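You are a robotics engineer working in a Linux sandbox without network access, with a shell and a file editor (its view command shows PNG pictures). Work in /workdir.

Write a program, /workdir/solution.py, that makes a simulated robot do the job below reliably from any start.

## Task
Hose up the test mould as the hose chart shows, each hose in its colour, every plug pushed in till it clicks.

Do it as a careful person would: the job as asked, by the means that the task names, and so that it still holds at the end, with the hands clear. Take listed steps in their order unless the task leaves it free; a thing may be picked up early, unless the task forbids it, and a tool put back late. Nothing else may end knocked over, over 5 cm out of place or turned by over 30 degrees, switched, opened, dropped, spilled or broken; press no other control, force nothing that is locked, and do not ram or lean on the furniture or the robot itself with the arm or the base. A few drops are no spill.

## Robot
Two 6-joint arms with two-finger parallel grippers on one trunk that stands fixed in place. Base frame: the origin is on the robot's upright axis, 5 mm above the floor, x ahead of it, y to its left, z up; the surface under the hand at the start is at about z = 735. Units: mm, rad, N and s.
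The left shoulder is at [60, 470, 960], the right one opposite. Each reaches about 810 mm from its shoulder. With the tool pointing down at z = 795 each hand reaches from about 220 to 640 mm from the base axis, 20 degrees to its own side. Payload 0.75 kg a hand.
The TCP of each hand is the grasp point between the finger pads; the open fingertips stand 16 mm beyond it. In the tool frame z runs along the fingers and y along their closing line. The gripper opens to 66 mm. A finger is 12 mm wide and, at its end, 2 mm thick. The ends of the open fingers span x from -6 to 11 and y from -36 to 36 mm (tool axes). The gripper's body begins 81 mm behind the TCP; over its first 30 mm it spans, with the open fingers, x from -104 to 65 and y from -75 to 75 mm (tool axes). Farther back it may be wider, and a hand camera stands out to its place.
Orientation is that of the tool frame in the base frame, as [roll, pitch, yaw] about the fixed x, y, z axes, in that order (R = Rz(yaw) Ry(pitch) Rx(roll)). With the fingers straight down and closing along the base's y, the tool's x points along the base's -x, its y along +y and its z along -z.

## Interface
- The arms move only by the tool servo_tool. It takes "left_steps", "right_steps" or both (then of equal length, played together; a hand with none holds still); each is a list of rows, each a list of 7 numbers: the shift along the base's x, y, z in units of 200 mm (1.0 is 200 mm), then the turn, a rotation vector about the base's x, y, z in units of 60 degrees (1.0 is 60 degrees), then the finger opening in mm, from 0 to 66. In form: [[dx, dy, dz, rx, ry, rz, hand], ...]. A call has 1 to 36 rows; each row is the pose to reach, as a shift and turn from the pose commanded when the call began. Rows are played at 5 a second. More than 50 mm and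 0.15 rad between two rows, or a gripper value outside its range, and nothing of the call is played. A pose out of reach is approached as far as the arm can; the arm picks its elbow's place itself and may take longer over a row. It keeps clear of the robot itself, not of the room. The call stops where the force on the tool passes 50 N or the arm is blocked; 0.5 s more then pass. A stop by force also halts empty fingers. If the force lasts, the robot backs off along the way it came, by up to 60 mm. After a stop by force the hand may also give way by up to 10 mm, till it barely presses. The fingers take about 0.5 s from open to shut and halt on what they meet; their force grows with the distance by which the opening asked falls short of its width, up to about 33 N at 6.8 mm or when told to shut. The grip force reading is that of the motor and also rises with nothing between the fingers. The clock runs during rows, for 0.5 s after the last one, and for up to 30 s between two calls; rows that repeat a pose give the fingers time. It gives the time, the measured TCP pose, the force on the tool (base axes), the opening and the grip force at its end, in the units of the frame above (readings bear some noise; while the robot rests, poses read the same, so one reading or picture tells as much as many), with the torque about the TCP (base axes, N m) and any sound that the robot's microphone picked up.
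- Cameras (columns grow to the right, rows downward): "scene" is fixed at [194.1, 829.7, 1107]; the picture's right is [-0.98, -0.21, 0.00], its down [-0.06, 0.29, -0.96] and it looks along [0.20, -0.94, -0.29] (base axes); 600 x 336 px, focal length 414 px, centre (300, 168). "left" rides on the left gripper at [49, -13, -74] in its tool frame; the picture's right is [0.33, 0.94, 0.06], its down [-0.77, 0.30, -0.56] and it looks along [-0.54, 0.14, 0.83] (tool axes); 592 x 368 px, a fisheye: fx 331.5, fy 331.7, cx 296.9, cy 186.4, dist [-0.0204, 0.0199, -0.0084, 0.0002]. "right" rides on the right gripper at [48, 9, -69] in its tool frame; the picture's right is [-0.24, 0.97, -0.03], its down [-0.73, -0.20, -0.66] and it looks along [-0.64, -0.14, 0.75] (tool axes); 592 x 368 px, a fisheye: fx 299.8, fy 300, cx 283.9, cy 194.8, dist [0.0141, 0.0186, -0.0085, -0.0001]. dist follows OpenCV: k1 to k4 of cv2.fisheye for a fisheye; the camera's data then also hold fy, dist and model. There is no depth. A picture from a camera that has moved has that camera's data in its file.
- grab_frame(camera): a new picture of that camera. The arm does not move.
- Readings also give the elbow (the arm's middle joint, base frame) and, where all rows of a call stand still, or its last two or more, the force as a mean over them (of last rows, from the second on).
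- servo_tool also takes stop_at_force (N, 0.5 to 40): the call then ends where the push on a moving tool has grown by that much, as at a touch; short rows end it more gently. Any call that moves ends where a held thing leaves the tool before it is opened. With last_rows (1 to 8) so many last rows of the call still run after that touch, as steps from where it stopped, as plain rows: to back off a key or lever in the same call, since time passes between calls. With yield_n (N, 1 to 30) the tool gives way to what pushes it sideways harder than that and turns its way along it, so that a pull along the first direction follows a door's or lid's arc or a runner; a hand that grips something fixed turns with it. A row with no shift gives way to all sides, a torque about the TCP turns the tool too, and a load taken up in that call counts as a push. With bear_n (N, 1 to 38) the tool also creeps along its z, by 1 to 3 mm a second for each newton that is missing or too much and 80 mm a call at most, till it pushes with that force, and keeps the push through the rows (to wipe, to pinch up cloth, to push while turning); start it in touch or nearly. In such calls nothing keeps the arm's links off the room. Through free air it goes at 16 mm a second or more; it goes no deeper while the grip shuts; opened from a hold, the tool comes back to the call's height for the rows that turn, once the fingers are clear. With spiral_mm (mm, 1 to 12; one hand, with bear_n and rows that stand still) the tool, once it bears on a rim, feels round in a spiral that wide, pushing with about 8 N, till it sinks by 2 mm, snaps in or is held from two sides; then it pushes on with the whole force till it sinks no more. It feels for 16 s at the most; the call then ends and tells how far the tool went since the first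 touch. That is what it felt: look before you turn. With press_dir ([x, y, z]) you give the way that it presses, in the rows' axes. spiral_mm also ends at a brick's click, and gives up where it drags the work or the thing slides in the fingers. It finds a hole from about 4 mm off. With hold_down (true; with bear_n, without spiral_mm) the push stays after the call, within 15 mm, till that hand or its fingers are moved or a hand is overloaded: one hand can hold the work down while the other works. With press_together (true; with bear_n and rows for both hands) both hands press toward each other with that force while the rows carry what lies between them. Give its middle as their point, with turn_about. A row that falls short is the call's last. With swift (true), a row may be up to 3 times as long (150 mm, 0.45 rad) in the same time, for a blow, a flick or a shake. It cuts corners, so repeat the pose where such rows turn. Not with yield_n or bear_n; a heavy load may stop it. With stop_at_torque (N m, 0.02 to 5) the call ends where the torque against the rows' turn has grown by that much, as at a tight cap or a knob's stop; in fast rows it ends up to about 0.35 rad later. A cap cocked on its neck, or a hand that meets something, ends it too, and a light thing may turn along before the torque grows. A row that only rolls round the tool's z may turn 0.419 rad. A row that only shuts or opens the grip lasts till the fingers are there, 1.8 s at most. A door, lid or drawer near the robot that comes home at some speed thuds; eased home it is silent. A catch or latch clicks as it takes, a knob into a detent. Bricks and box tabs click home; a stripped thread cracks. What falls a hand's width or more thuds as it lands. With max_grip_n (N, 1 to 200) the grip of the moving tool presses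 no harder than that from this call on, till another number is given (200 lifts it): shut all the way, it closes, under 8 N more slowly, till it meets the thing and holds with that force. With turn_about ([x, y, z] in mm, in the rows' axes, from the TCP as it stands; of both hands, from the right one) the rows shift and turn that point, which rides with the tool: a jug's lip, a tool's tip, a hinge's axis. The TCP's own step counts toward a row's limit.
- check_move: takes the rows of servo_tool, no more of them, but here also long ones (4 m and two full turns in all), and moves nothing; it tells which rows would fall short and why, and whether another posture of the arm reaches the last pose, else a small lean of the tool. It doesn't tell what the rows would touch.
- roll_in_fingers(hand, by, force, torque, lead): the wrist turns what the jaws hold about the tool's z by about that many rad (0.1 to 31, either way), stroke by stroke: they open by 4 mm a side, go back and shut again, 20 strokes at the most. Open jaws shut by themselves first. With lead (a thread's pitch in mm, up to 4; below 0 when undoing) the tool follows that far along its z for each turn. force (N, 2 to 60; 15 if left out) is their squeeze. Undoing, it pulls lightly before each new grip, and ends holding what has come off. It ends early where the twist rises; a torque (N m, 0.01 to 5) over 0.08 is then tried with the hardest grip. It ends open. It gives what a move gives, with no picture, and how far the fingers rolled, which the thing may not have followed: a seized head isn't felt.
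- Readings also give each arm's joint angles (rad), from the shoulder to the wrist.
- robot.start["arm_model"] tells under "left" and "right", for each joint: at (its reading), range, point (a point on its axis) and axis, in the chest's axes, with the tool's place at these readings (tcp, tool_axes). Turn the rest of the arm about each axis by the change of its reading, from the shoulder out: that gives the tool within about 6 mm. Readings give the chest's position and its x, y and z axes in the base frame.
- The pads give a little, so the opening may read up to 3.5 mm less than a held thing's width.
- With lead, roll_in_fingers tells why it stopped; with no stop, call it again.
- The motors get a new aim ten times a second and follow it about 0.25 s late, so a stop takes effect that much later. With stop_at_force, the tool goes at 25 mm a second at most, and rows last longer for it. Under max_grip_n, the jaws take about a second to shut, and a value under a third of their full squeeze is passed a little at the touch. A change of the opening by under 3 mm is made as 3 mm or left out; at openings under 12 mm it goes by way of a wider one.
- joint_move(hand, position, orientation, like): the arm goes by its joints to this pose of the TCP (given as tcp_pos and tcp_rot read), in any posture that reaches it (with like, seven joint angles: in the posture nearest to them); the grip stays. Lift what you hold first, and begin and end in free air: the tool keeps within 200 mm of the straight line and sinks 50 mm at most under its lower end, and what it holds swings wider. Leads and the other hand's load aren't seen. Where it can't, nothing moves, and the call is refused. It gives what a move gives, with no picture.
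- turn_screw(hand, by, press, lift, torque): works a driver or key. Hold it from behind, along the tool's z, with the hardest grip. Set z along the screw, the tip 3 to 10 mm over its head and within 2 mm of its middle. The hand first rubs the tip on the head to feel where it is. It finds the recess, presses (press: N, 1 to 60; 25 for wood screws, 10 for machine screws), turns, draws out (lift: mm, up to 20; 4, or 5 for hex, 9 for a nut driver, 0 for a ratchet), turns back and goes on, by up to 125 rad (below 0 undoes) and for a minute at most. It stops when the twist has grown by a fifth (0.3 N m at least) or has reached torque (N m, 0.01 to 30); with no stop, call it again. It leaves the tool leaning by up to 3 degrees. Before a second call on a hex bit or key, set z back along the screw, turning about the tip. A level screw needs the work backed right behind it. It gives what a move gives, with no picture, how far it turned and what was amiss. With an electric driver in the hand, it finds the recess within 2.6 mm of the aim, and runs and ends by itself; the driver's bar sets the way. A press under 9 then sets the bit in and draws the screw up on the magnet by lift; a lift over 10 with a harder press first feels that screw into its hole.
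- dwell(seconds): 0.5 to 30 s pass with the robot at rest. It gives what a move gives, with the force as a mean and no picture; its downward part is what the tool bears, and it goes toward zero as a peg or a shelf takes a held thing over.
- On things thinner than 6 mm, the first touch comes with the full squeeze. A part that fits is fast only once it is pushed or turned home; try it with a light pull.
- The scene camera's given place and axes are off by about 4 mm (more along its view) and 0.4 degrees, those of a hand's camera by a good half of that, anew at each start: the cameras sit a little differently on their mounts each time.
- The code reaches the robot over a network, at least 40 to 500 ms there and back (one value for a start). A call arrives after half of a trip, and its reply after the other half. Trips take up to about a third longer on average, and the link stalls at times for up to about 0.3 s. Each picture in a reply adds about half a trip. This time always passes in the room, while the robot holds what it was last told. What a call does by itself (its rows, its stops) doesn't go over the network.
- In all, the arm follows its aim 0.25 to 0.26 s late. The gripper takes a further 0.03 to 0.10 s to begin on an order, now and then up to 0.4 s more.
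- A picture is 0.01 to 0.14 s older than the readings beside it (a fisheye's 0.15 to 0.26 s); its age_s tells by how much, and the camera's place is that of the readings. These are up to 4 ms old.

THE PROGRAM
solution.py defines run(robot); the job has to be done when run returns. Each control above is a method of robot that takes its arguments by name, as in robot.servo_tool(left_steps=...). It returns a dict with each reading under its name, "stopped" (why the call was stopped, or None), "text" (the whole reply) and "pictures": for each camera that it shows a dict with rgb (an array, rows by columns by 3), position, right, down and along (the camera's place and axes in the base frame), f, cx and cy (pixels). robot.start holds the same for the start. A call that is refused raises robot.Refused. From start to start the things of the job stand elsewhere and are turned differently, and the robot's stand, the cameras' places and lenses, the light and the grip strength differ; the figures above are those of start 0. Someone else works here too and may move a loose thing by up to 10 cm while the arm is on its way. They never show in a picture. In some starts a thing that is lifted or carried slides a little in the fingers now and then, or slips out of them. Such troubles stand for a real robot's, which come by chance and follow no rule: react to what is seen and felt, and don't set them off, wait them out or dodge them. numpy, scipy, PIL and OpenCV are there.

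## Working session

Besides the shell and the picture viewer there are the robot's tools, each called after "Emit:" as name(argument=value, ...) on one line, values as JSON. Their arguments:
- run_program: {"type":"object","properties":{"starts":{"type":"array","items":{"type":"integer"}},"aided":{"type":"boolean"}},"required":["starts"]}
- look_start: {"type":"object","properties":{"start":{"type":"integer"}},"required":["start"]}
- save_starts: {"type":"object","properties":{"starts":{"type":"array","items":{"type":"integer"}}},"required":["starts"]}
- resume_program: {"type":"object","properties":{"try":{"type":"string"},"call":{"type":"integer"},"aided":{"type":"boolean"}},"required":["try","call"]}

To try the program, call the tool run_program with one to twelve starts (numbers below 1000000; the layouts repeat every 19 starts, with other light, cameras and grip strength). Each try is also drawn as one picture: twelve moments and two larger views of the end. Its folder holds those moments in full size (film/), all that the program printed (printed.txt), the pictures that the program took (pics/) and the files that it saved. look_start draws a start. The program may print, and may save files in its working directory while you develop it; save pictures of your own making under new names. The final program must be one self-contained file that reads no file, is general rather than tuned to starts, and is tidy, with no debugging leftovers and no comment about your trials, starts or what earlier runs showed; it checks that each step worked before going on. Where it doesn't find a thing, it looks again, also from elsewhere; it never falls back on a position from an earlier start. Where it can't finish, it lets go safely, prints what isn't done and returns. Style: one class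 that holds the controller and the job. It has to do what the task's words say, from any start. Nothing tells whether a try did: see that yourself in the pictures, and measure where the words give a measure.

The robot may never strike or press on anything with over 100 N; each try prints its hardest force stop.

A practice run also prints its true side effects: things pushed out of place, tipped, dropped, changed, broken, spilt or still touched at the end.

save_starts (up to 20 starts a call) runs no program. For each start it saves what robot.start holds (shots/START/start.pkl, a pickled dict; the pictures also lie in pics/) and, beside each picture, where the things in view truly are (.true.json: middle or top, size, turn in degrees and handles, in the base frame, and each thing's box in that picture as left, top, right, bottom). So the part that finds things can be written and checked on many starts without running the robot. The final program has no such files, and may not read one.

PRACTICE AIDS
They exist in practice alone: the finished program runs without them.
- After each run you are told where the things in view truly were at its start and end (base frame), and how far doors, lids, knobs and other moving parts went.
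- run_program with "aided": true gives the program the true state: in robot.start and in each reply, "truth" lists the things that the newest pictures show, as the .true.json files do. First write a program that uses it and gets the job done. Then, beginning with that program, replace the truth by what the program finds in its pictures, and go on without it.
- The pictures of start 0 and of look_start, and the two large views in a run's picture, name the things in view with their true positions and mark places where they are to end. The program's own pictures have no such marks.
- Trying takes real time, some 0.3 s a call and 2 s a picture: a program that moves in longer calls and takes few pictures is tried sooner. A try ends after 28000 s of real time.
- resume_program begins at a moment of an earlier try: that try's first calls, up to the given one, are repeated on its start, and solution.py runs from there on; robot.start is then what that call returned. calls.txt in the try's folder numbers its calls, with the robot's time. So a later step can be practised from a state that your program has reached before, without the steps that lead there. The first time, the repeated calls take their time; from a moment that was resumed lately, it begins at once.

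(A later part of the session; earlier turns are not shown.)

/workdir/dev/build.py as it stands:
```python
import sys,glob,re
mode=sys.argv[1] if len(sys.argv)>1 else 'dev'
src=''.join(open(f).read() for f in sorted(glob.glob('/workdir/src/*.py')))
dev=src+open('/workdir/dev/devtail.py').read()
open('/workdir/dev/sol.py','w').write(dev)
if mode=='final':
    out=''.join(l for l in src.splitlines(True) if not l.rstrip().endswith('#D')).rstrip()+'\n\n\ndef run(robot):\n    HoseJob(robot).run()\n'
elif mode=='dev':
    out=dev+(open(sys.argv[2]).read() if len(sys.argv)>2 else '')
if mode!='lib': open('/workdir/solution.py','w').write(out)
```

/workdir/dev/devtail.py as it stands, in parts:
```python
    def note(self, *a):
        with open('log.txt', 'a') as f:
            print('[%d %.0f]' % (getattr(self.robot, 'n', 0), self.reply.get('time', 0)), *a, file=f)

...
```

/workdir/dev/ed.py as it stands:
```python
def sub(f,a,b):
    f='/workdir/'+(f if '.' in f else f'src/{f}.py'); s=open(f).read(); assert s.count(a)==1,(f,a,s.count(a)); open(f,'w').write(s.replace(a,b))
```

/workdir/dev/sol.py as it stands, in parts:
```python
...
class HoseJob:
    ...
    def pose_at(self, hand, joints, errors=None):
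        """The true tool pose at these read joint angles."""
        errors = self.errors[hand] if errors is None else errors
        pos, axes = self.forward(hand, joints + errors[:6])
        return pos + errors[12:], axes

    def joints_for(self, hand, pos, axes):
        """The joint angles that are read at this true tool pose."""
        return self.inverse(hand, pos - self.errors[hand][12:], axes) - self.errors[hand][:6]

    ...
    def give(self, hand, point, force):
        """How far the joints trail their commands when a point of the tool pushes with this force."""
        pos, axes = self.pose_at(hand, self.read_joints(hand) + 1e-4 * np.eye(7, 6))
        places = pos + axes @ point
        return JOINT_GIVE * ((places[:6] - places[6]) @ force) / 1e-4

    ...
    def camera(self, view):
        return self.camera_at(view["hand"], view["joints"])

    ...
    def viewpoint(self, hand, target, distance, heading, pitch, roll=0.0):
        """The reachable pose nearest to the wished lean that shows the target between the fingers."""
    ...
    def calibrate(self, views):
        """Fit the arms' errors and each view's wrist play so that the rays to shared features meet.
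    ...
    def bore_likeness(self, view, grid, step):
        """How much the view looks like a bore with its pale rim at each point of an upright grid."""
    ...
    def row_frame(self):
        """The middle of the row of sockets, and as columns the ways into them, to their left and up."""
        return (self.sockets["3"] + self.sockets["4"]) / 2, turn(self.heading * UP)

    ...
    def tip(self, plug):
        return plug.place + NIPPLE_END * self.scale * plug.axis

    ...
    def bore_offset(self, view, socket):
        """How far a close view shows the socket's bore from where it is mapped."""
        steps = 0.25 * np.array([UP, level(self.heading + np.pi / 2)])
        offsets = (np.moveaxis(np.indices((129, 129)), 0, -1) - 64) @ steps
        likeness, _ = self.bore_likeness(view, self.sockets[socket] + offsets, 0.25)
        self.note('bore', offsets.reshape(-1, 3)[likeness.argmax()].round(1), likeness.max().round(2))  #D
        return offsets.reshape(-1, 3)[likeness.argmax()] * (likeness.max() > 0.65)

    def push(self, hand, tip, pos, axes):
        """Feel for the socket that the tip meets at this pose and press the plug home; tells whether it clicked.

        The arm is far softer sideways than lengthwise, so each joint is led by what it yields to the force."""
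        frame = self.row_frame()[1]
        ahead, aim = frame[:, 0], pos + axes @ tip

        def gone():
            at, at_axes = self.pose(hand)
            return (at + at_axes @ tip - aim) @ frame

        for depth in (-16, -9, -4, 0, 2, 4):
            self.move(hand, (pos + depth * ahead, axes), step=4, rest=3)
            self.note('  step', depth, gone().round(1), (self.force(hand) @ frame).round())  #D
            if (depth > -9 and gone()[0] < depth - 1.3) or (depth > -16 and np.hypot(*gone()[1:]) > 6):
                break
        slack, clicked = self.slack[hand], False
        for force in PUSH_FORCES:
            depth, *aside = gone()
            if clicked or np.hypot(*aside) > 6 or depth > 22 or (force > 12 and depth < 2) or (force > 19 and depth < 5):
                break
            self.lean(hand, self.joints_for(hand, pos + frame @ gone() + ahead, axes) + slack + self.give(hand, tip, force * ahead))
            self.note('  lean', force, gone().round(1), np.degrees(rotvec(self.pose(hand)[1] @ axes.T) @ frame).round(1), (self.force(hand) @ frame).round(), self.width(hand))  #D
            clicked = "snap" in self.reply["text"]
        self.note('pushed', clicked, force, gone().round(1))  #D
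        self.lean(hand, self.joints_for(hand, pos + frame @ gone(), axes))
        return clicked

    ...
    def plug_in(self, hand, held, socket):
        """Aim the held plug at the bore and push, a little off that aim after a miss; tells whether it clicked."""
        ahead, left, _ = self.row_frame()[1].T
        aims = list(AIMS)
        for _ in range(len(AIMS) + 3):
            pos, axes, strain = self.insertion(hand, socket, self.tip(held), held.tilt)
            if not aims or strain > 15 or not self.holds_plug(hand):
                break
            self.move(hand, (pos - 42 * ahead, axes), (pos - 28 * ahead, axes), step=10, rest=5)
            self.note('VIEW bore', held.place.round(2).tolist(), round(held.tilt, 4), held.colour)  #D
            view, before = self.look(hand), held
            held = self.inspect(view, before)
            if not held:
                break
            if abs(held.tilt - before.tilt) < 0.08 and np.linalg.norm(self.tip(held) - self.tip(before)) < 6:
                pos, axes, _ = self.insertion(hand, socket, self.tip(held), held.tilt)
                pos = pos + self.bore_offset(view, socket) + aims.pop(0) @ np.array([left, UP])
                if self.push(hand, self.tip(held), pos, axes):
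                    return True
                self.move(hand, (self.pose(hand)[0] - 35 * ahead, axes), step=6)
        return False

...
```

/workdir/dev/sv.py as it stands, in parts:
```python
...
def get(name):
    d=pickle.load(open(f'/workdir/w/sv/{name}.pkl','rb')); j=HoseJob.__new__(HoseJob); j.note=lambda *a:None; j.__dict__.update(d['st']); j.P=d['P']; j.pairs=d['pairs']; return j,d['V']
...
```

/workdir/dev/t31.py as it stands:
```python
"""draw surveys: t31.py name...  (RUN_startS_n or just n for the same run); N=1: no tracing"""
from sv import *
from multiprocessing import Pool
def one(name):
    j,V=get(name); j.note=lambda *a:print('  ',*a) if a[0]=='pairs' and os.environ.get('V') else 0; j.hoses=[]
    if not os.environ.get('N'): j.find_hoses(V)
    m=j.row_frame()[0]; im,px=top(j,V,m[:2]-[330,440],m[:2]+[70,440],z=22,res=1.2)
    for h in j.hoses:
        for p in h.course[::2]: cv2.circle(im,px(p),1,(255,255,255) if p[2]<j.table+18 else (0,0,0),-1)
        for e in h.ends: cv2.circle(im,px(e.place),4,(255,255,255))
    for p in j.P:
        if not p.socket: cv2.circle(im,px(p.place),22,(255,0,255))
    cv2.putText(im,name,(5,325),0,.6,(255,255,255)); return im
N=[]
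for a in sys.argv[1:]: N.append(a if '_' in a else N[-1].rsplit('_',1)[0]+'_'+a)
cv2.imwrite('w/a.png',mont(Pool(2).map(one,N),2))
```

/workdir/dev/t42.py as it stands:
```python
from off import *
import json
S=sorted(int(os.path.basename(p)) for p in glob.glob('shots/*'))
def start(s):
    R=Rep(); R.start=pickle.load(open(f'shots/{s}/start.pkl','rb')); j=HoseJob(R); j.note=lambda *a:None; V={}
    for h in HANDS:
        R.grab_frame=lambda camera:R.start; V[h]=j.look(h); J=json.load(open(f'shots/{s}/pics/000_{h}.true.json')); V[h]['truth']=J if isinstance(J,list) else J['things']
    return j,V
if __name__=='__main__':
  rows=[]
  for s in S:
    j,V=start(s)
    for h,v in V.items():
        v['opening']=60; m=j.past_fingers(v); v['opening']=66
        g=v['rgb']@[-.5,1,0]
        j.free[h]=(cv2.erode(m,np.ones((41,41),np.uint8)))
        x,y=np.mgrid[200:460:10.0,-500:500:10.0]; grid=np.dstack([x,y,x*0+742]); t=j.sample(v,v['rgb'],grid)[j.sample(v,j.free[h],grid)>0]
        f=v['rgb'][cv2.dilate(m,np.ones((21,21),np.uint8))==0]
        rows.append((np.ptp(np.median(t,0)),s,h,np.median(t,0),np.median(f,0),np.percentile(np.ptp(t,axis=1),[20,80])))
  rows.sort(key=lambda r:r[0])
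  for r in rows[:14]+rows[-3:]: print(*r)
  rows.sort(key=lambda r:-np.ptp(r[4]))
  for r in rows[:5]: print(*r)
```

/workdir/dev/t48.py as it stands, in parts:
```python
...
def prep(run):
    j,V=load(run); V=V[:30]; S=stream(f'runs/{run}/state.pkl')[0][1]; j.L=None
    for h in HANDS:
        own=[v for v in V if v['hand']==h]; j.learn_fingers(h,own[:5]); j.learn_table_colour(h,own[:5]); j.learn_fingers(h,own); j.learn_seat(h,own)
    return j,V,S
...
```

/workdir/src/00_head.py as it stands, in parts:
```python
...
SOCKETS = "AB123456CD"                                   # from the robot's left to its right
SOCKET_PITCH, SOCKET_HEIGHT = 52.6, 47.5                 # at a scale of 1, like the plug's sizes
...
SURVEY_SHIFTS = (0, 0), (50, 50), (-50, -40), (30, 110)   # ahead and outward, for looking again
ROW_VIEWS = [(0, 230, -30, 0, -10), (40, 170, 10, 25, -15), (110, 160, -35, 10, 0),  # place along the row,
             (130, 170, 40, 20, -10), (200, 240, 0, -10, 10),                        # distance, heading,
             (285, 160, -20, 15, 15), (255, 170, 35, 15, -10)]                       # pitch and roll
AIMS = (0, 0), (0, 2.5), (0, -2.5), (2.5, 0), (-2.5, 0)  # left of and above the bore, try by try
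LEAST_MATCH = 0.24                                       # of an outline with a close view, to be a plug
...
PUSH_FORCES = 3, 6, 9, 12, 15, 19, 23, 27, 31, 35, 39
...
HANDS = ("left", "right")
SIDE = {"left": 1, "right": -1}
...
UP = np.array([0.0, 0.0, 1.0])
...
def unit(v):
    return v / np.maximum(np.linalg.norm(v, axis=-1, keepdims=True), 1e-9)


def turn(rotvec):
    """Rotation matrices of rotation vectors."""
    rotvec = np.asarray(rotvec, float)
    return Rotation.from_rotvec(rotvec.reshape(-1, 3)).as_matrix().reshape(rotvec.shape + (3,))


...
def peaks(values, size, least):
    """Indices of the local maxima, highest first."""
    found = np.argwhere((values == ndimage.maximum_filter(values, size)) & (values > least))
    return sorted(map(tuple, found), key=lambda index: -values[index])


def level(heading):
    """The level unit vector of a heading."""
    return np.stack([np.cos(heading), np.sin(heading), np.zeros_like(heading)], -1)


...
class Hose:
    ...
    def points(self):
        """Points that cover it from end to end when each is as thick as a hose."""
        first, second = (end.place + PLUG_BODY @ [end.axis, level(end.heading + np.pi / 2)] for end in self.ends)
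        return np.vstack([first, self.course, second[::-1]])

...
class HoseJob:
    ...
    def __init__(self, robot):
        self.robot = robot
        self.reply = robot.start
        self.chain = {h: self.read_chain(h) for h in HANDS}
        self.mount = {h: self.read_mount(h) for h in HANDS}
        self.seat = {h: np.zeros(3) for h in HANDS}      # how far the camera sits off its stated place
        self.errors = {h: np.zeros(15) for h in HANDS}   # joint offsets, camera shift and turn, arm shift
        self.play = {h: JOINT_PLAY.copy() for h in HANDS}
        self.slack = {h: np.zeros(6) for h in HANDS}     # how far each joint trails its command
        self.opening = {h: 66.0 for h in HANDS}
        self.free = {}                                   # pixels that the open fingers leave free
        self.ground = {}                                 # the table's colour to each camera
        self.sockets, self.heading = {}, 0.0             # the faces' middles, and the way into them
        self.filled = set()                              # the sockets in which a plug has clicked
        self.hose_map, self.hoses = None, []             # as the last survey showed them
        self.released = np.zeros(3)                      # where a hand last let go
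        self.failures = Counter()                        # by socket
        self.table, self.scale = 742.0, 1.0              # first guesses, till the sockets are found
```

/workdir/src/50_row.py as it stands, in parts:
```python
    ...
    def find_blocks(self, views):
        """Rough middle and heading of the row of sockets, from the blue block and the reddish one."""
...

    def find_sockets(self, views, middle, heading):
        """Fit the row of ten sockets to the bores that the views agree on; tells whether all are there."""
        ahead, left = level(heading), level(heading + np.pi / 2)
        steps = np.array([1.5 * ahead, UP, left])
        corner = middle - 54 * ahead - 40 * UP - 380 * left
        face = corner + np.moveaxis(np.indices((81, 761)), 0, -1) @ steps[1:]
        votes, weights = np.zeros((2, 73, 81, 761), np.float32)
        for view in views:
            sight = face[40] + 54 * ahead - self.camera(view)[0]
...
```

View /workdir/w/a.png

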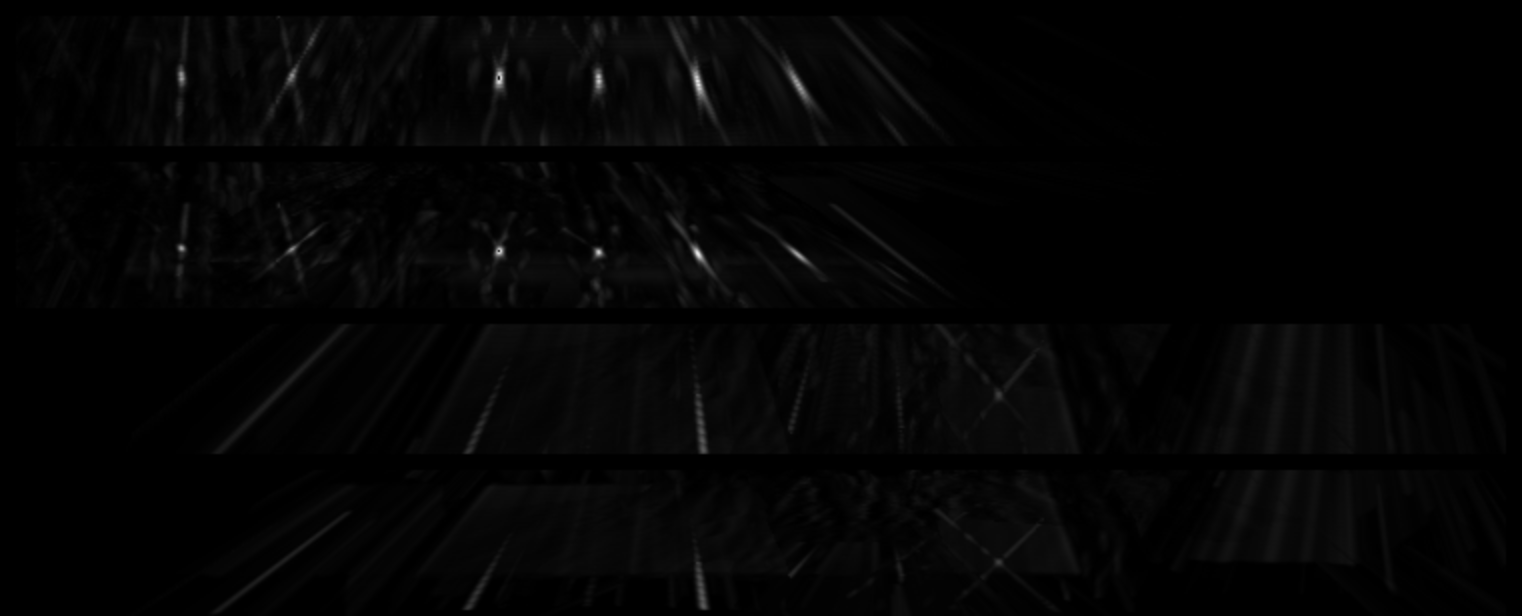

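View /workdir/w/b.png

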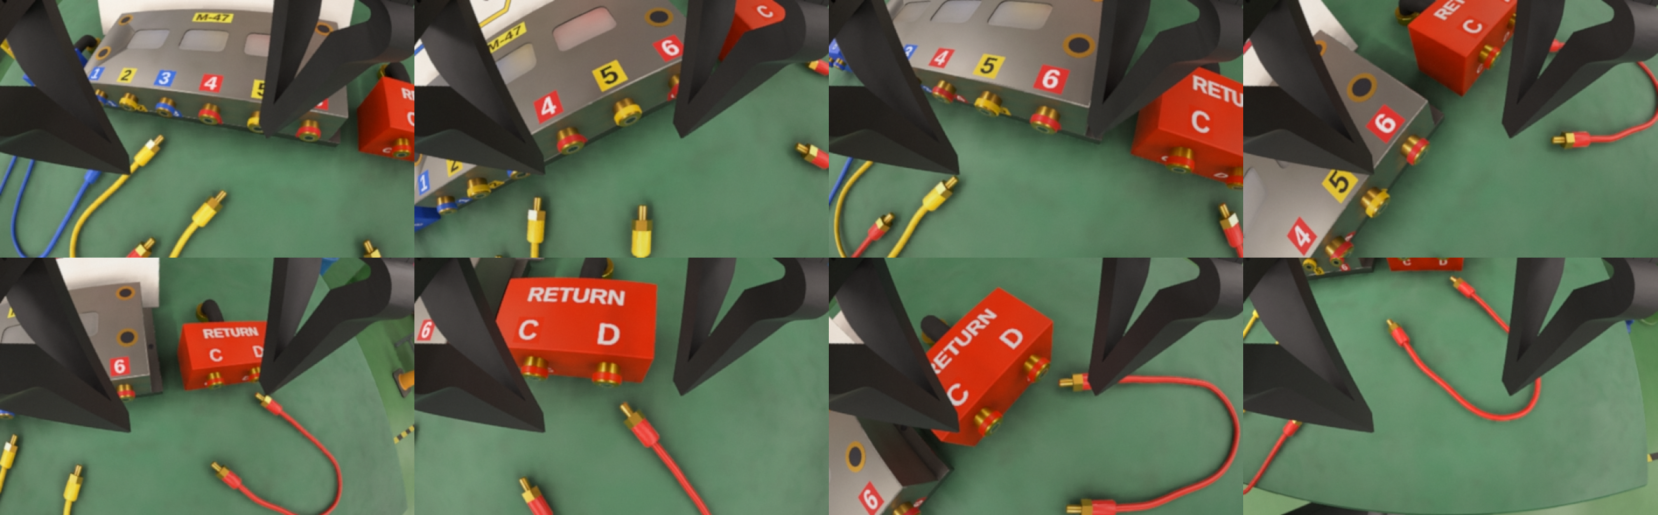

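```bash
cd /workdir && cat > dev/t50.py <<'E'
from t48 import *
def one(run):
    j,V,S=prep(run); j.calibrate(V); j.heading=S['heading']; F=turn(j.heading*UP); R=[]
    steps=0.5*np.array([UP,level(j.heading+np.pi/2)]); off=(np.moveaxis(np.indices((61,61)),0,-1)-30)@steps
    for v in V[10:]:
        for s in SOCKETS:
            sight=S['sockets'][s]-j.camera(v)[0]; d=np.linalg.norm(sight)
            if d>420: continue
            l,f=j.bore_likeness(v,S['sockets'][s]+off,0.5)
            if f.min()>0: R.append([np.degrees(np.arccos(sight@F[:,0]/d)),d,l.max()])
    el=[round(np.degrees(np.arcsin(-(j.pose_at(v['hand'],v['joints'])[1]@unit([0,0,14]-j.mount[v['hand']][0]))[2]))) for v in V[10:17]+V[20:27]]
    print(run,j.mount['left'][0].round(),j.mount['right'][0].round(),el)
    return R
R=np.vstack(Pool(2).map(one,sys.argv[1:]))
for a in range(25,85,5):
    print(a,*['%3d:%.2f/%.2f'%(k.sum(),np.median(R[k,2]),np.percentile(R[k,2],10)) if k.sum()>2 else ' '*13 for d in (130,180,230,280,330) for k in [(R[:,0]>=a)&(R[:,0]<a+5)&(R[:,1]>=d)&(R[:,1]<d+50)]])
E
python3 dev/t50.py $(ls runs | grep -E '^0(20|15)') 016_start{19,21,22,26,30,34}; python3 - <<'E'
import sys; sys.path.insert(0,'/workdir/dev')
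from t42 import *
M=np.array([[*j.mount[h][0],V[h]['f']] for s in S for j,V in [start(s)] for h in HANDS]); print(np.percentile(M,[0,5,50,95,100],axis=0))
E
```

```text
015_start9 [ 55. -10. -74.] [ 53.   7. -73.] [52, 64, 62, 71, 66, 67, 67, 58, 63, 74, 58, 64, 76, 65]
020_start1000 [ 53. -16. -73.] [ 47.  12. -71.] [62, 68, 75, 63, 64, 76, 69, 55, 61, 69, 58, 67, 78, 63]
020_start1002 [ 48.  -9. -70.] [ 55.   9. -74.] [61, 58, 74, 55, 65, 77, 60, 58, 62, 72, 66, 63, 75, 64]
020_start29 [ 50. -15. -70.] [ 55.  16. -72.] [45, 61, 52, 61, 53, 60, 63, 57, 63, 73, 66, 60, 73, 65]
020_start700026 [ 49. -19. -70.] [ 46.   7. -71.] [55, 61, 69, 65, 58, 70, 63, 61, 57, 75, 54, 66, 78, 59]
016_start19 [ 52. -12. -74.] [ 50.  14. -71.] [62, 66, 70, 59, 62, 76, 67, 62, 60, 75, 64, 64, 76, 61]
016_start30 [ 51. -18. -74.] [ 51.  10. -74.] [55, 63, 67, 59, 53, 74, 65, 60, 64, 72, 59, 62, 75, 66]
016_start34 [ 55. -11. -72.] [ 52.  10. -70.] [56, 63, 64, 69, 65, 73, 66, 51, 59, 62, 58, 65, 67, 56]
015_start13 [ 45. -15. -70.] [ 49.  18. -70.] [55, 57, 60, 55, 59, 69, 53, 64, 60, 77, 62, 62, 76, 61]
015_start5 [ 54. -11. -70.] [ 48.  14. -75.] [47, 59, 62, 61, 68, 73, 67, 63, 61, 76, 65, 66, 78, 62]
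015_start8 [ 50. -19. -75.] [ 49.  13. -69.] [55, 68, 70, 63, 64, 77, 70, 61, 58, 75, 54, 64, 77, 60]
020_start1004 [ 48. -11. -73.] [ 51.  16. -70.] [52, 63, 59, 64, 60, 69, 61, 60, 57, 74, 61, 61, 73, 59]
020_start1011 [ 45. -11. -70.] [ 53.  13. -70.] [62, 57, 68, 52, 62, 70, 50, 60, 64, 74, 59, 60, 75, 65]
020_start25 [ 51. -14. -73.] [ 53.  12. -74.] [47, 58, 56, 59, 60, 70, 66, 63, 68, 67, 73, 68, 79, 71]
016_start21 [ 49. -12. -71.] [ 51.   9. -71.] [60, 57, 75, 61, 64, 76, 59, 58, 59, 63, 64, 68, 73, 61]
016_start22 [ 50. -19. -74.] [ 47.   6. -71.] [53, 64, 60, 63, 57, 67, 69, 53, 57, 67, 54, 65, 76, 59]
016_start26 [ 47. -11. -72.] [ 51.  15. -71.] [62, 61, 76, 57, 67, 78, 63, 51, 62, 56, 63, 58, 75, 60]
25                                                                      
30                                                                      
35                                             4:0.81/0.76              
40                                            53:0.77/0.72   9:0.75/0.70
45                              29:0.78/0.71  52:0.76/0.69   6:0.76/0.68
50   5:0.82/0.80  19:0.81/0.78  42:0.77/0.71  39:0.76/0.73  12:0.74/0.66
55  26:0.82/0.77  46:0.80/0.74  40:0.77/0.68  21:0.77/0.72   3:0.73/0.72
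60  43:0.80/0.68  87:0.78/0.70  55:0.76/0.70   9:0.73/0.69              
65  59:0.78/0.65  58:0.74/0.60  62:0.70/0.56   9:0.73/0.44              
70  46:0.79/0.65  38:0.72/0.56  35:0.64/0.45  15:0.55/0.46              
75  10:0.47/0.12  12:0.64/0.48   7:0.52/0.31   5:0.41/0.30              
80   4:0.28/0.18                                                        
[[ 43.74 -19.39 -75.33 286.  ]
 [ 44.89 -17.4  -74.84 292.5 ]
 [ 50.33  -0.61 -72.09 316.  ]
 [ 55.56  17.01 -69.21 331.21]
 [ 57.27  18.59 -68.4  335.8 ]]
```

```bash
cd /workdir && cat > dev/t51.py <<'E'
from sv import *
RV=[(0, 250, -25, 15, -10), (40, 195, 10, 20, -15), (110, 190, -25, 15, 0),(130, 200, 30, 20, -5), (200, 280, 0, 10, 10), (285, 190, -15, 15, 15), (255, 200, 25, 15, -10)]
for f in sorted(glob.glob('w/sv/0[12][056]_*_64.pkl')):
    j,V=get(os.path.basename(f)[:-4]); m,F=j.row_frame(); o=[]
    for h in HANDS:
        s=SIDE[h]
        for along,d,sw,p,r in RV:
            t=m+s*along*F[:,1]; (pos,ax),c=j.viewpoint(h,t,d,*np.radians([s*sw,p,s*r])+[j.heading,0,0]); sight=unit(t-pos-ax@j.mount[h][0])
            o.append('%d/%d'%(np.degrees(np.arccos(sight@F[:,0])),np.degrees(np.arcsin(s*sight@F[:,1]))))
        o.append('|')
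    print(m.round(),*o)
E
python3 dev/t51.py
```

```text
[531. -62. 791.] 51/-15 43/6 47/-8 53/26 52/16 50/11 53/17 | 48/-13 49/5 51/-4 59/25 50/18 49/6 52/20 |
[522. -86. 785.] 48/-18 45/2 51/-9 51/17 47/13 46/7 48/17 | 51/-16 49/2 47/-9 52/26 51/15 49/10 52/17 |
[531.  -4. 776.] 49/-13 50/5 52/-4 59/25 51/18 50/6 53/20 | 49/-16 47/3 52/-7 56/23 49/15 47/9 50/18 |
[516. -20. 792.] 49/-19 45/1 52/-10 54/22 48/12 49/1 48/16 | 50/-20 45/0 53/-11 53/20 48/11 47/5 47/15 |
[504. -17. 784.] 50/-17 47/2 53/-8 50/25 49/14 48/8 49/17 | 49/-16 40/6 45/-9 51/27 50/15 47/9 50/18 |
[505.  12. 798.] 50/-17 40/4 46/-10 51/25 50/14 48/8 50/16 | 50/-19 46/1 46/-12 49/24 49/12 47/7 48/16 |
[559. -47. 804.] 49/-13 49/5 45/-7 54/28 51/18 48/12 53/20 | 53/-20 40/1 49/-13 49/22 51/11 43/3 49/13 |
[513. 128. 782.] 51/-17 41/4 47/-10 51/25 51/14 49/9 50/16 | 52/-21 46/-1 48/-14 48/22 49/16 47/10 50/19 |
[545. -71. 776.] 49/-14 49/5 52/-5 55/20 50/17 49/5 52/19 | 50/-19 47/1 54/-9 55/21 49/12 48/7 49/15 |
[545.   1. 794.] 48/-18 45/2 51/-9 54/22 47/13 48/1 48/17 | 49/-18 45/2 52/-9 54/22 48/13 46/7 48/16 |
[504.  73. 781.] 48/-15 47/4 51/-6 57/24 49/16 47/10 50/19 | 51/-16 41/4 47/-10 51/25 51/14 49/9 51/17 |
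[448.  72. 794.] 51/-18 40/3 47/-12 50/24 50/12 41/4 49/15 | 49/-19 45/1 52/-10 54/21 48/12 47/6 47/16 |
[ 501. -107.  785.] 52/-17 49/1 48/-11 51/24 51/13 50/8 50/15 | 48/-15 47/5 51/-6 57/25 49/16 46/10 51/19 |
[520. -25. 784.] 52/-17 42/3 48/-10 52/24 52/14 42/6 51/15 | 48/-17 46/3 44/-10 50/27 48/14 46/8 49/18 |
[ 505. -135.  792.] 49/-16 46/-1 45/-9 48/22 49/16 47/10 50/18 | 47/-15 46/5 50/-7 56/25 48/16 47/4 49/20 |
[512. -15. 792.] 48/-13 49/6 51/-4 54/29 50/18 47/12 52/20 | 52/-19 48/0 48/-12 50/22 51/12 50/7 49/14 |
```

```bash
cd /workdir && python3 - <<'E'
import sys; sys.path.insert(0,'dev')
from ed import sub
s=open('src/50_row.py').read(); a=s.index('    def find_sockets(')
s=s[:a]+'''    def bore_votes(self, views, corner, steps):
        """The views' weighted likeness to a bore, and the sum of their weights, in a box of points."""
        face = corner + np.moveaxis(np.indices(ROW_BOX[1:]), 0, -1) @ steps[1:]
        votes = np.zeros((2, *ROW_BOX), np.float32)
        for view in views:
            sight = face.mean(0) + ROW_BOX[0] / 2 * steps[0] - self.camera(view)[0]
            weight = np.clip(250 * (sight @ unit(steps[0])) / (sight ** 2).sum(1), 0, 1.2) ** 2
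            for layer in range(ROW_BOX[0] if weight.max() > 0.25 else 0):
                likeness, free = self.bore_likeness(view, face + layer * steps[0], 1.0)
                votes[:, layer] += [likeness * free * weight, free * weight]
        return votes

    @staticmethod
    def row(x):
        """The sockets of a row, given as its middle, turn, slope, the mould's pitch, and the blocks' gap and pitch."""
        offsets = np.cumsum([x[5] / 2, x[5], x[5], x[6], x[7]])
        return x[:3] + np.outer(np.r_[offsets[::-1], -offsets], level(x[3] / 300 + np.pi / 2) + UP * x[4] / 300)

    def find_sockets(self, views, middle, heading):
        """Fit the row of sockets, and a shift between the arms, to the bores in the views; tells whether all are there."""
        steps = np.array([1.5 * level(heading), UP, level(heading + np.pi / 2)])
        corner = middle - ROW_BOX @ steps / 2
        votes = {hand: self.bore_votes([view for view in views if view["hand"] == hand], corner, steps) for hand in HANDS}

        def support(x):
            cells = {hand: np.linalg.solve(steps.T, (self.row(x) + SIDE[hand] * x[8:] - corner).T) for hand in HANDS}
            likeness, weight = np.sum([[ndimage.map_coordinates(box, cells[h], order=1) for box in votes[h]] for h in HANDS], axis=0)
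            return likeness / (weight + 0.4)

        both, guesses, fits = votes["left"] + votes["right"], [], []
        bores = [corner + cell @ steps for cell in peaks(both[0] / (both[1] + 0.4), (21, 15, 15), 0.2)[:30]]
        for (a, b), (m, n) in itertools.product(itertools.permutations(bores, 2), itertools.combinations(range(6), 2)):
            span = np.linalg.norm(a - b)
            if n - m >= 2 and 42 < (a - b) @ steps[2] / (n - m) < 62:
                lean = 300 * np.array([np.arctan2(b[0] - a[0], a[1] - b[1]), (a[2] - b[2]) / span])
                guesses.append(np.r_[a + (b - a) * (2.5 - m) / (n - m), lean, span / (n - m), np.zeros(5)])
        for guess in sorted(guesses, key=lambda x: -support(x)[2:8].sum())[:6]:
            x = max((np.r_[guess[:6], gap, pitch, 0, 0, 0] for gap in range(75, 125) for pitch in range(46, 70)),
                    key=lambda x: support(x).sum())
            fits.append(minimize(lambda x: 0.005 * (x[8:] @ x[8:] + x[4] ** 2) - support(x).sum(), x, method="Nelder-Mead",
                                 options=dict(initial_simplex=x + 1.5 * np.eye(12, 11), adaptive=True, xatol=0.02)))
        if not fits:
            return False
        x = min(fits, key=lambda fit: fit.fun).x
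        self.note('row', x, support(x))  #D
        if np.sort(support(x))[1] < 0.2 or support(x).mean() < 0.3:
            return False
        for hand in HANDS:
            self.errors[hand][12:] -= SIDE[hand] * x[8:]
        self.sockets, self.heading = dict(zip(SOCKETS, self.row(x))), x[3] / 300
        self.scale = x[5] / SOCKET_PITCH
        self.table = x[2] - SOCKET_HEIGHT * self.scale
        return True
'''
open('src/50_row.py','w').write(s)
sub('00_head','''ROW_VIEWS = [(0, 230, -30, 0, -10), (40, 170, 10, 25, -15), (110, 160, -35, 10, 0),  # place along the row,
             (130, 170, 40, 20, -10), (200, 240, 0, -10, 10),                        # distance, heading,
             (285, 160, -20, 15, 15), (255, 170, 35, 15, -10)]                       # pitch and roll
''','''ROW_VIEWS = [(0, 230, -30, 0, -10), (40, 190, 10, 20, -15), (110, 185, -35, 15, 0),  # place along the row,
             (130, 195, 40, 20, -10), (200, 250, 0, -5, 10),                         # distance, heading,
             (285, 190, -25, 15, 15), (255, 195, 35, 15, -10)]                       # pitch and roll
ROW_BOX = 73, 81, 761                                    # points ahead, up and along, at which bores are looked for
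''')
E
python3 dev/build.py lib; cat > dev/t49.py <<'E'
from t48 import *
def one(run):
    j,V,S=prep(run); j.calibrate(V); o=[]; j.note=lambda *a:o.append(' '.join(map(str,a))); t=time.time(); j.find_sockets(V,*j.find_blocks(V))
    print(run,round(time.time()-t),'\n  ',[l for l in open(f'runs/{run}/log.txt') if 'row' in l][0][9:].strip(),'\n  ',*o,flush=True)
Pool(2).map(one,sys.argv[1:])
E
python3 dev/t49.py $(ls runs | grep -E '^0(20|15)') 016_start{19,21,22,26,30,34} | tr -s ' '
```

```text
015_start9 6 
 row [516.08 -19.7 792.48 -48.07 -0.06 49.63 103.43 56. ] [0.44 0.38 0.49 0.52 0.56 0.59 0.57 0.51 0.58 0.45] 
 row [516.57 -19.69 791.5 -47.55 0. 49.77 104.16 55.88 0.15 -0.51 -0.5 ] [0.47 0.36 0.5 0.52 0.51 0.54 0.47 0.38 0.51 0.29]
015_start13 7 
 row [530.56 -62.4 791.39 -46.61 1.18 48.01 108. 54.01] [0.59 0.52 0.54 0.6 0.57 0.59 0.46 0.44 0.4 0.31] 
 row [530.48 -62.35 791.49 -46.14 1.46 48.34 107.36 54.01 -0.05 -0.33 0.14] [0.54 0.56 0.57 0.61 0.56 0.53 0.54 0.41 0.35 0.34]
020_start1000 6 
 row [504.28 72.86 780.86 6.31 -1.48 52. 96. 58. ] [0.34 0.35 0.44 0.53 0.59 0.59 0.6 0.62 0.56 0.5 ] 
 row [505.03 72.87 779.63 6.31 -1.44 52. 96.05 58.95 0.01 -0.5 -0. ] [0.31 0.35 0.47 0.54 0.59 0.59 0.62 0.57 0.5 0.51]
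015_start5 6 
 row [521.57 -86.01 785.5 -15.15 0. 50.04 102.09 56.01] [0.52 0.5 0.65 0.51 0.55 0.59 0.45 0.38 0.31 0.36] 
 row [521.53 -85.39 785.53 -15.74 -0.3 50. 102.01 56. -0.5 0.03 0.6 ] [0.52 0.49 0.61 0.49 0.55 0.51 0.46 0.36 0.32 0.28]
015_start8 7 
 row [530.57 -3.7 776.5 -45.89 0. 46.49 113.11 51.92] [0.34 0.37 0.45 0.55 0.45 0.63 0.5 0.57 0.41 0.4 ] 
 row [530.69 -4.04 776.5 -45.47 -0. 46.5 113.56 52.02 0.43 -0.3 -0.5 ] [0.31 0.38 0.51 0.52 0.49 0.58 0.58 0.52 0.54 0.4 ]
020_start1002 6 
 row [447.55 71.63 793.5 -13.09 0. 52.58 94.07 59. ] [0.39 0.5 0.44 0.61 0.46 0.45 0.61 0.43 0.55 0.43] 
 row [446.79 71.53 795. -13.09 -0. 52.36 94.71 58.24 0.01 0.26 0. ] [0.39 0.51 0.44 0.63 0.49 0.44 0.62 0.41 0.5 0.4 ]
020_start1004 7 
 row [ 500.77 -107.04 785.5 -48.46 0. 49.8 102.03 55.97] [0.62 0.51 0.62 0.55 0.54 0.54 0.53 0.47 0.5 0.41] 
 row [ 501.14 -107.11 785. -48.57 0. 50. 102. 56. 0.02 -0. -0. ] [0.55 0.57 0.55 0.64 0.58 0.53 0.52 0.53 0.43 0.46]
020_start29 7 
 row [ 505.02 -135.43 791.77 -66.52 1.68 50.62 100.02 56.98] [0.49 0.51 0.62 0.56 0.52 0.53 0.48 0.37 0.51 0.46] 
 row [ 504.45 -135.19 792.55 -66.21 1.68 50.55 100.26 56.01 0.22 0.26 -0.03] [0.5 0.55 0.58 0.59 0.52 0.49 0.48 0.38 0.44 0.55]
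020_start700026 6 
 row [511.71 -15.46 791.67 -46.03 -2.02 49.5 103.5 55. ] [0.37 0.39 0.5 0.55 0.62 0.58 0.63 0.61 0.54 0.43] 
 row [510.93 -15.59 792.77 -46.03 -2.28 49.4 103.99 54.82 -0. -0. -0.05] [0.38 0.43 0.52 0.56 0.6 0.61 0.59 0.58 0.48 0.37]
020_start1011 8 
 row [520.16 -25.16 784.5 -6.28 0. 54. 90.1 60.9 ] [0.49 0.5 0.65 0.59 0.63 0.63 0.52 0.56 0.45 0.46] 
 row [520.21 -25.16 784.28 -7.28 -1.47 53.98 91. 60. -0.17 -0.43 0.12] [0.61 0.54 0.58 0.65 0.57 0.57 0.57 0.53 0.49 0.46]
016_start19 7 
 row [504.16 -16.88 784.5 8.74 -0. 52.75 94.01 59.01] [0.45 0.38 0.5 0.61 0.52 0.51 0.54 0.48 0.45 0.42] 
 row [504.12 -16.69 784.45 6.31 -3.34 52.77 94.11 59.12 0. -0.09 -0.03] [0.38 0.48 0.57 0.61 0.6 0.59 0.55 0.47 0.47 0.34]
020_start25 6 
 row [552.17 -68.28 787.95 21.4 5.86 50.01 103.88 55.16] [0.49 0.44 0.55 0.46 0.46 0.44 0.32 0.15 0. 0. ] 
 row [552.46 -68.33 787.05 20.86 4.76 50. 103.43 55.01 -0.07 0.17 0.45] [0.53 0.38 0.55 0.38 0.52 0.45 0.25 0.18 0. 0. ]
016_start21 6 
 row [505.1 11.88 798. 53.61 0.66 53.01 93.03 59.01] [0.5 0.52 0.46 0.54 0.53 0.54 0.63 0.46 0.6 0.4 ] 
 row [505.58 12.05 797.5 54.93 1.96 53.28 92.83 59.23 0.04 -0.14 0.02] [0.47 0.49 0.49 0.59 0.59 0.58 0.6 0.48 0.44 0.35]
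016_start30 8 
 row [545.09 -70.73 776.5 -3. 0. 48. 108. 54. ] [0.54 0.56 0.63 0.61 0.66 0.63 0.6 0.61 0.61 0.57] 
 row [544.34 -71.22 777.5 -3. 0. 48. 108. 53.01 -0. -0. 0.5 ] [0.5 0.57 0.65 0.62 0.66 0.63 0.6 0.63 0.56 0.53]
016_start22 7 
 row [559.33 -47.44 803.71 -25.57 0.94 52.75 94. 58.24] [0.45 0.49 0.53 0.54 0.52 0.48 0.59 0.44 0.43 0.4 ] 
 row [559.56 -47.6 803.39 -25.53 0.81 52.79 94.07 58.8 0.25 -0.28 -0.16] [0.47 0.46 0.54 0.53 0.55 0.49 0.5 0.44 0.49 0.32]
016_start34 7 
 row [545.12 1.39 794.5 16.08 0. 49.29 104.37 55.06] [0.4 0.53 0.44 0.51 0.51 0.53 0.49 0.6 0.51 0.58] 
 row [544.72 1.53 795. 15.77 0. 49. 105. 55. 0. 0. 0. ] [0.45 0.54 0.52 0.56 0.6 0.57 0.57 0.54 0.44 0.32]
016_start26 6 
 row [512.57 127.83 781.86 32.45 -0.85 50.76 99.99 57. ] [0.42 0.38 0.55 0.56 0.54 0.49 0.62 0.52 0.6 0.52] 
 row [513.03 127.74 781.2 31.46 -2.37 50.94 100. 57. 0.04 -0.4 -0. ] [0.37 0.43 0.55 0.58 0.69 0.57 0.64 0.61 0.63 0.51]
```

```bash
cd /workdir && python3 - <<'E'
import sys; sys.path.insert(0,'dev')
from ed import sub
s=open('src/50_row.py').read(); a=s.index('    def bore_votes(')
s=s[:a]+'''    def bore_votes(self, views, corner, steps):
        """How much the views agree on a bore at each point of a box."""
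        face = corner + np.moveaxis(np.indices(ROW_BOX[1:]), 0, -1) @ steps[1:]
        votes, weights = np.zeros((2, *ROW_BOX), np.float32)
        for view in views:
            sight = face.mean(0) + ROW_BOX[0] / 2 * steps[0] - self.camera(view)[0]
            weight = np.clip(250 * (sight @ unit(steps[0])) / (sight ** 2).sum(1), 0, 1.2) ** 2
            for layer in range(ROW_BOX[0] if weight.max() > 0.25 else 0):
                likeness, free = self.bore_likeness(view, face + layer * steps[0], 1.0)
                votes[layer] += likeness * free * weight
                weights[layer] += free * weight
        return votes / (weights + 0.4)

    @staticmethod
    def row(x):
        """The sockets of a row, given as its middle, turn, slope, the mould's pitch, and the blocks' gap and pitch."""
        offsets = np.cumsum([x[5] / 2, x[5], x[5], x[6], x[7]])
        return x[:3] + np.outer(np.r_[offsets[::-1], -offsets], level(x[3] / 300 + np.pi / 2) + UP * x[4] / 300)

    def find_sockets(self, views, middle, heading):
        """Fit the row of ten sockets to the bores in the views; tells whether all are there."""
        steps = np.array([1.5 * level(heading), UP, level(heading + np.pi / 2)])
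        corner = middle - ROW_BOX @ steps / 2
        votes, guesses, fits = self.bore_votes(views, corner, steps), [], []

        def support(x):
            return ndimage.map_coordinates(votes, np.linalg.solve(steps.T, (self.row(x) - corner).T), order=1)

        bores = [corner + cell @ steps for cell in peaks(votes, (21, 15, 15), 0.2)[:30]]
        for (a, b), (m, n) in itertools.product(itertools.permutations(bores, 2), itertools.combinations(range(6), 2)):
            span = np.linalg.norm(a - b)
            if n - m >= 3 and 42 < (a - b) @ steps[2] / (n - m) < 62:
                lean = 300 * np.array([np.arctan2(b[0] - a[0], a[1] - b[1]), (a[2] - b[2]) / span])
                guesses.append(np.r_[a + (b - a) * (2.5 - m) / (n - m), lean, span / (n - m)])
        for guess in sorted(guesses, key=lambda x: -support(np.r_[x, 0, 0])[2:8].sum())[:4]:
            x = max((np.r_[guess, gap, pitch] for gap in range(75, 125) for pitch in range(46, 70)),
                    key=lambda x: support(x).sum())
            fits.append(minimize(lambda x: -support(x).sum(), x, method="Nelder-Mead",
                                 options=dict(initial_simplex=x + np.eye(9, 8))))
        if not fits:
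            return False
        x = min(fits, key=lambda fit: fit.fun).x
        self.note('row', x, support(x))  #D
        if np.sort(support(x))[1] < 0.2 or support(x).mean() < 0.3:
            return False
        self.sockets, self.heading = dict(zip(SOCKETS, self.row(x))), x[3] / 300
        self.scale = x[5] / SOCKET_PITCH
        self.table = x[2] - SOCKET_HEIGHT * self.scale
        return True
'''
open('src/50_row.py','w').write(s)
sub('00_head','AIMS = (0, 0), (0, 2.5), (0, -2.5), (2.5, 0), (-2.5, 0)  # left of and above the bore, try by try',
 '''AIMS = np.array([(0, 0), (0.6, -1.6), (0.8, 1.6), (-1.8, 0),          # outward and up from the hand's usual aim,
                 (2.4, 0), (-1, -3), (-1, 3)])                        # try by try''')
sub('00_head','''        self.opening = {h''','''        self.aim = {h: np.array([0.6, -0.4]) for h in HANDS}  # outward and up from where a bore is seen
        self.opening = {h''')
sub('80_handle','''        slack, clicked = self.slack[hand], False
        for force in PUSH_FORCES:
            depth, *aside = gone()
            if clicked or np.hypot(*aside) > 6 or depth > 22 or (force > 12 and depth < 2) or (force > 19 and depth < 5):
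                break
            self.lean(hand, self.joints_for(hand, pos + frame @ gone() + ahead, axes) + slack + self.give(hand, tip, force * ahead))
''','''        slack, depths = self.slack[hand], []
        for force in PUSH_FORCES:
            self.lean(hand, self.joints_for(hand, pos + frame @ gone() + ahead, axes) + slack + self.give(hand, tip, force * ahead))
''')
sub('80_handle','''            clicked = "snap" in self.reply["text"]
''','''            depths.append(gone()[0])
            clicked = "snap" in self.reply["text"]
            on_rim = force >= 12 and depths[-1] < np.clip(depths[0] + 2, 3.5, 6)
            if clicked or on_rim or depths[-1] > 22 or np.hypot(*gone()[1:]) > 6:
                break
''')
sub('80_handle','''                pos = pos + self.bore_offset(view, socket) + aims.pop(0) @ np.array([left, UP])
                if self.push(hand, self.tip(held), pos, axes):
                    return True
''','''                change = aims.pop(0)
                pos = pos + self.bore_offset(view, socket) + (self.aim[hand] + change) @ [SIDE[hand] * left, UP]
                self.note('aim', (self.aim[hand] + change) * [SIDE[hand], 1])  #D
                if self.push(hand, self.tip(held), pos, axes):
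                    self.aim[hand] += 0.4 * change
                    return True
''')
E
python3 dev/build.py lib; N=1 python3 dev/t31.py $(ls w/sv | grep 020_start29 | sed 's/.pkl//' | sort -t_ -k3 -n | sed -n 4,11p)
```

```text
(no output)
```

View /workdir/w/a.png

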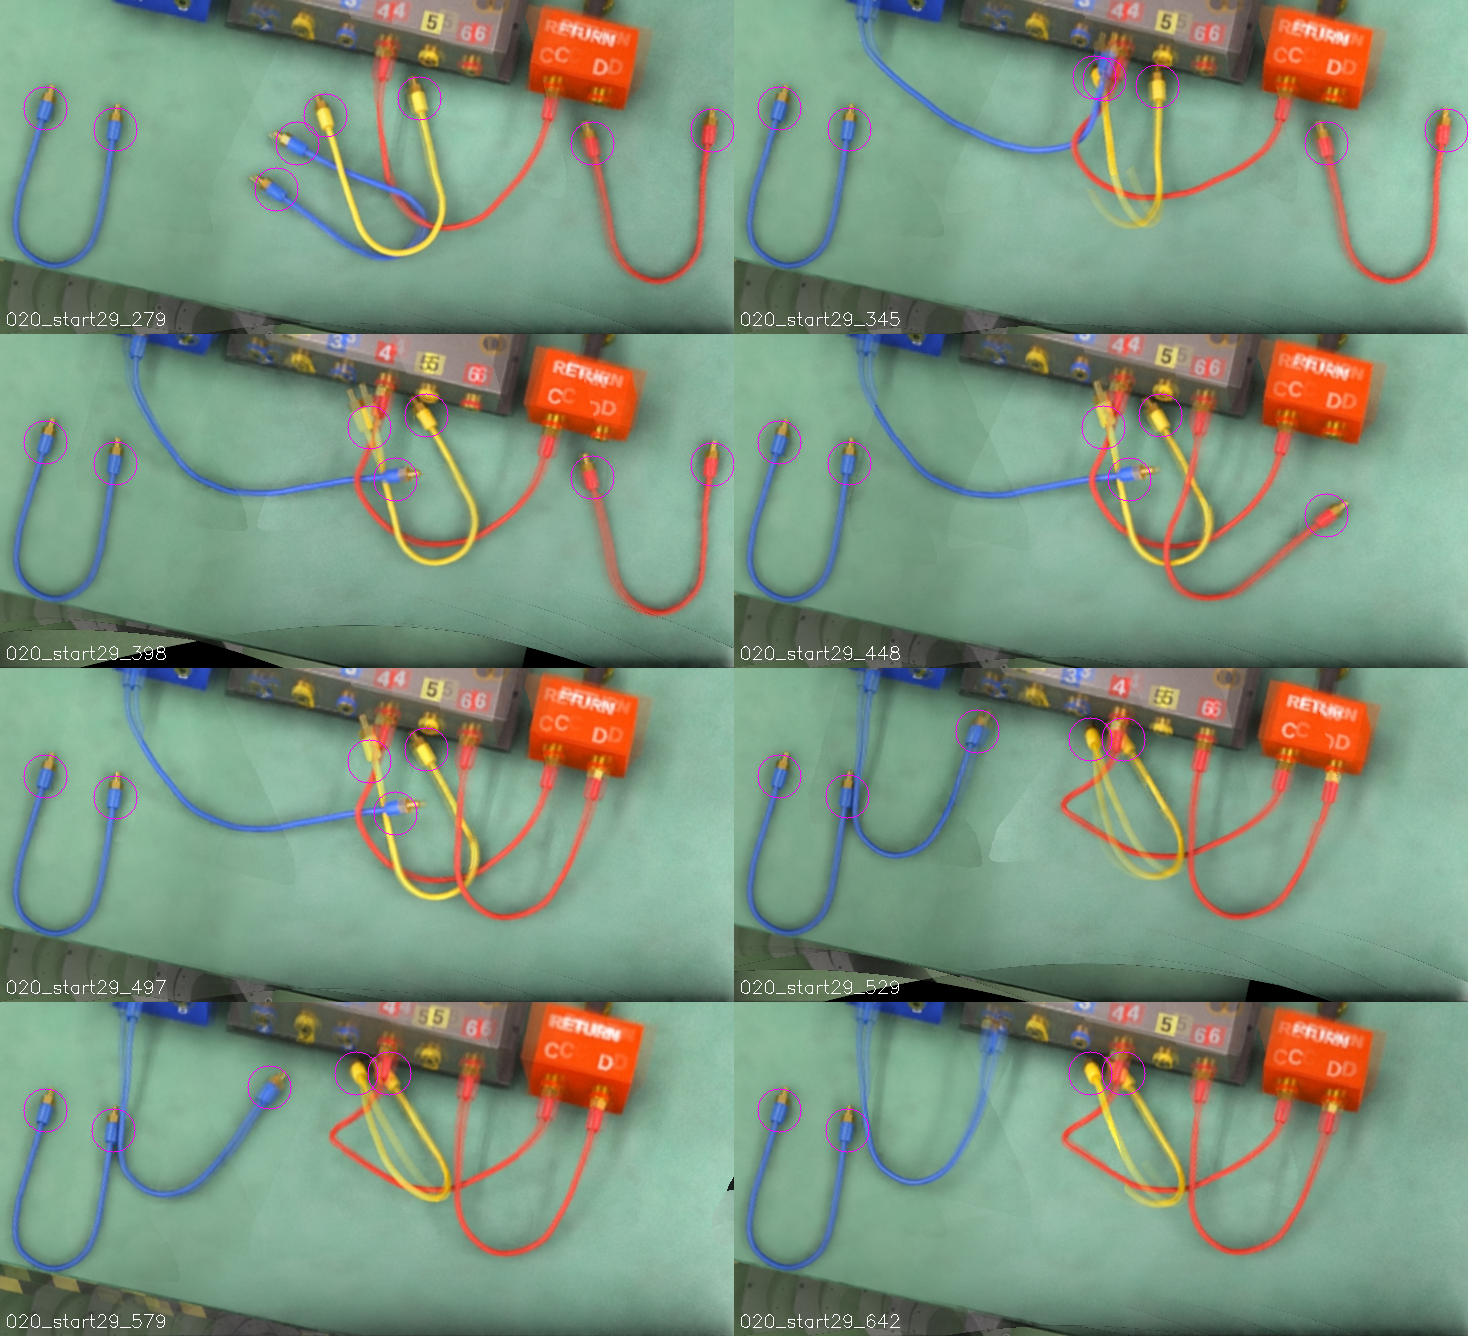

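```bash
cd /workdir && python3 dev/build.py dev
```

```text
(no output)
```

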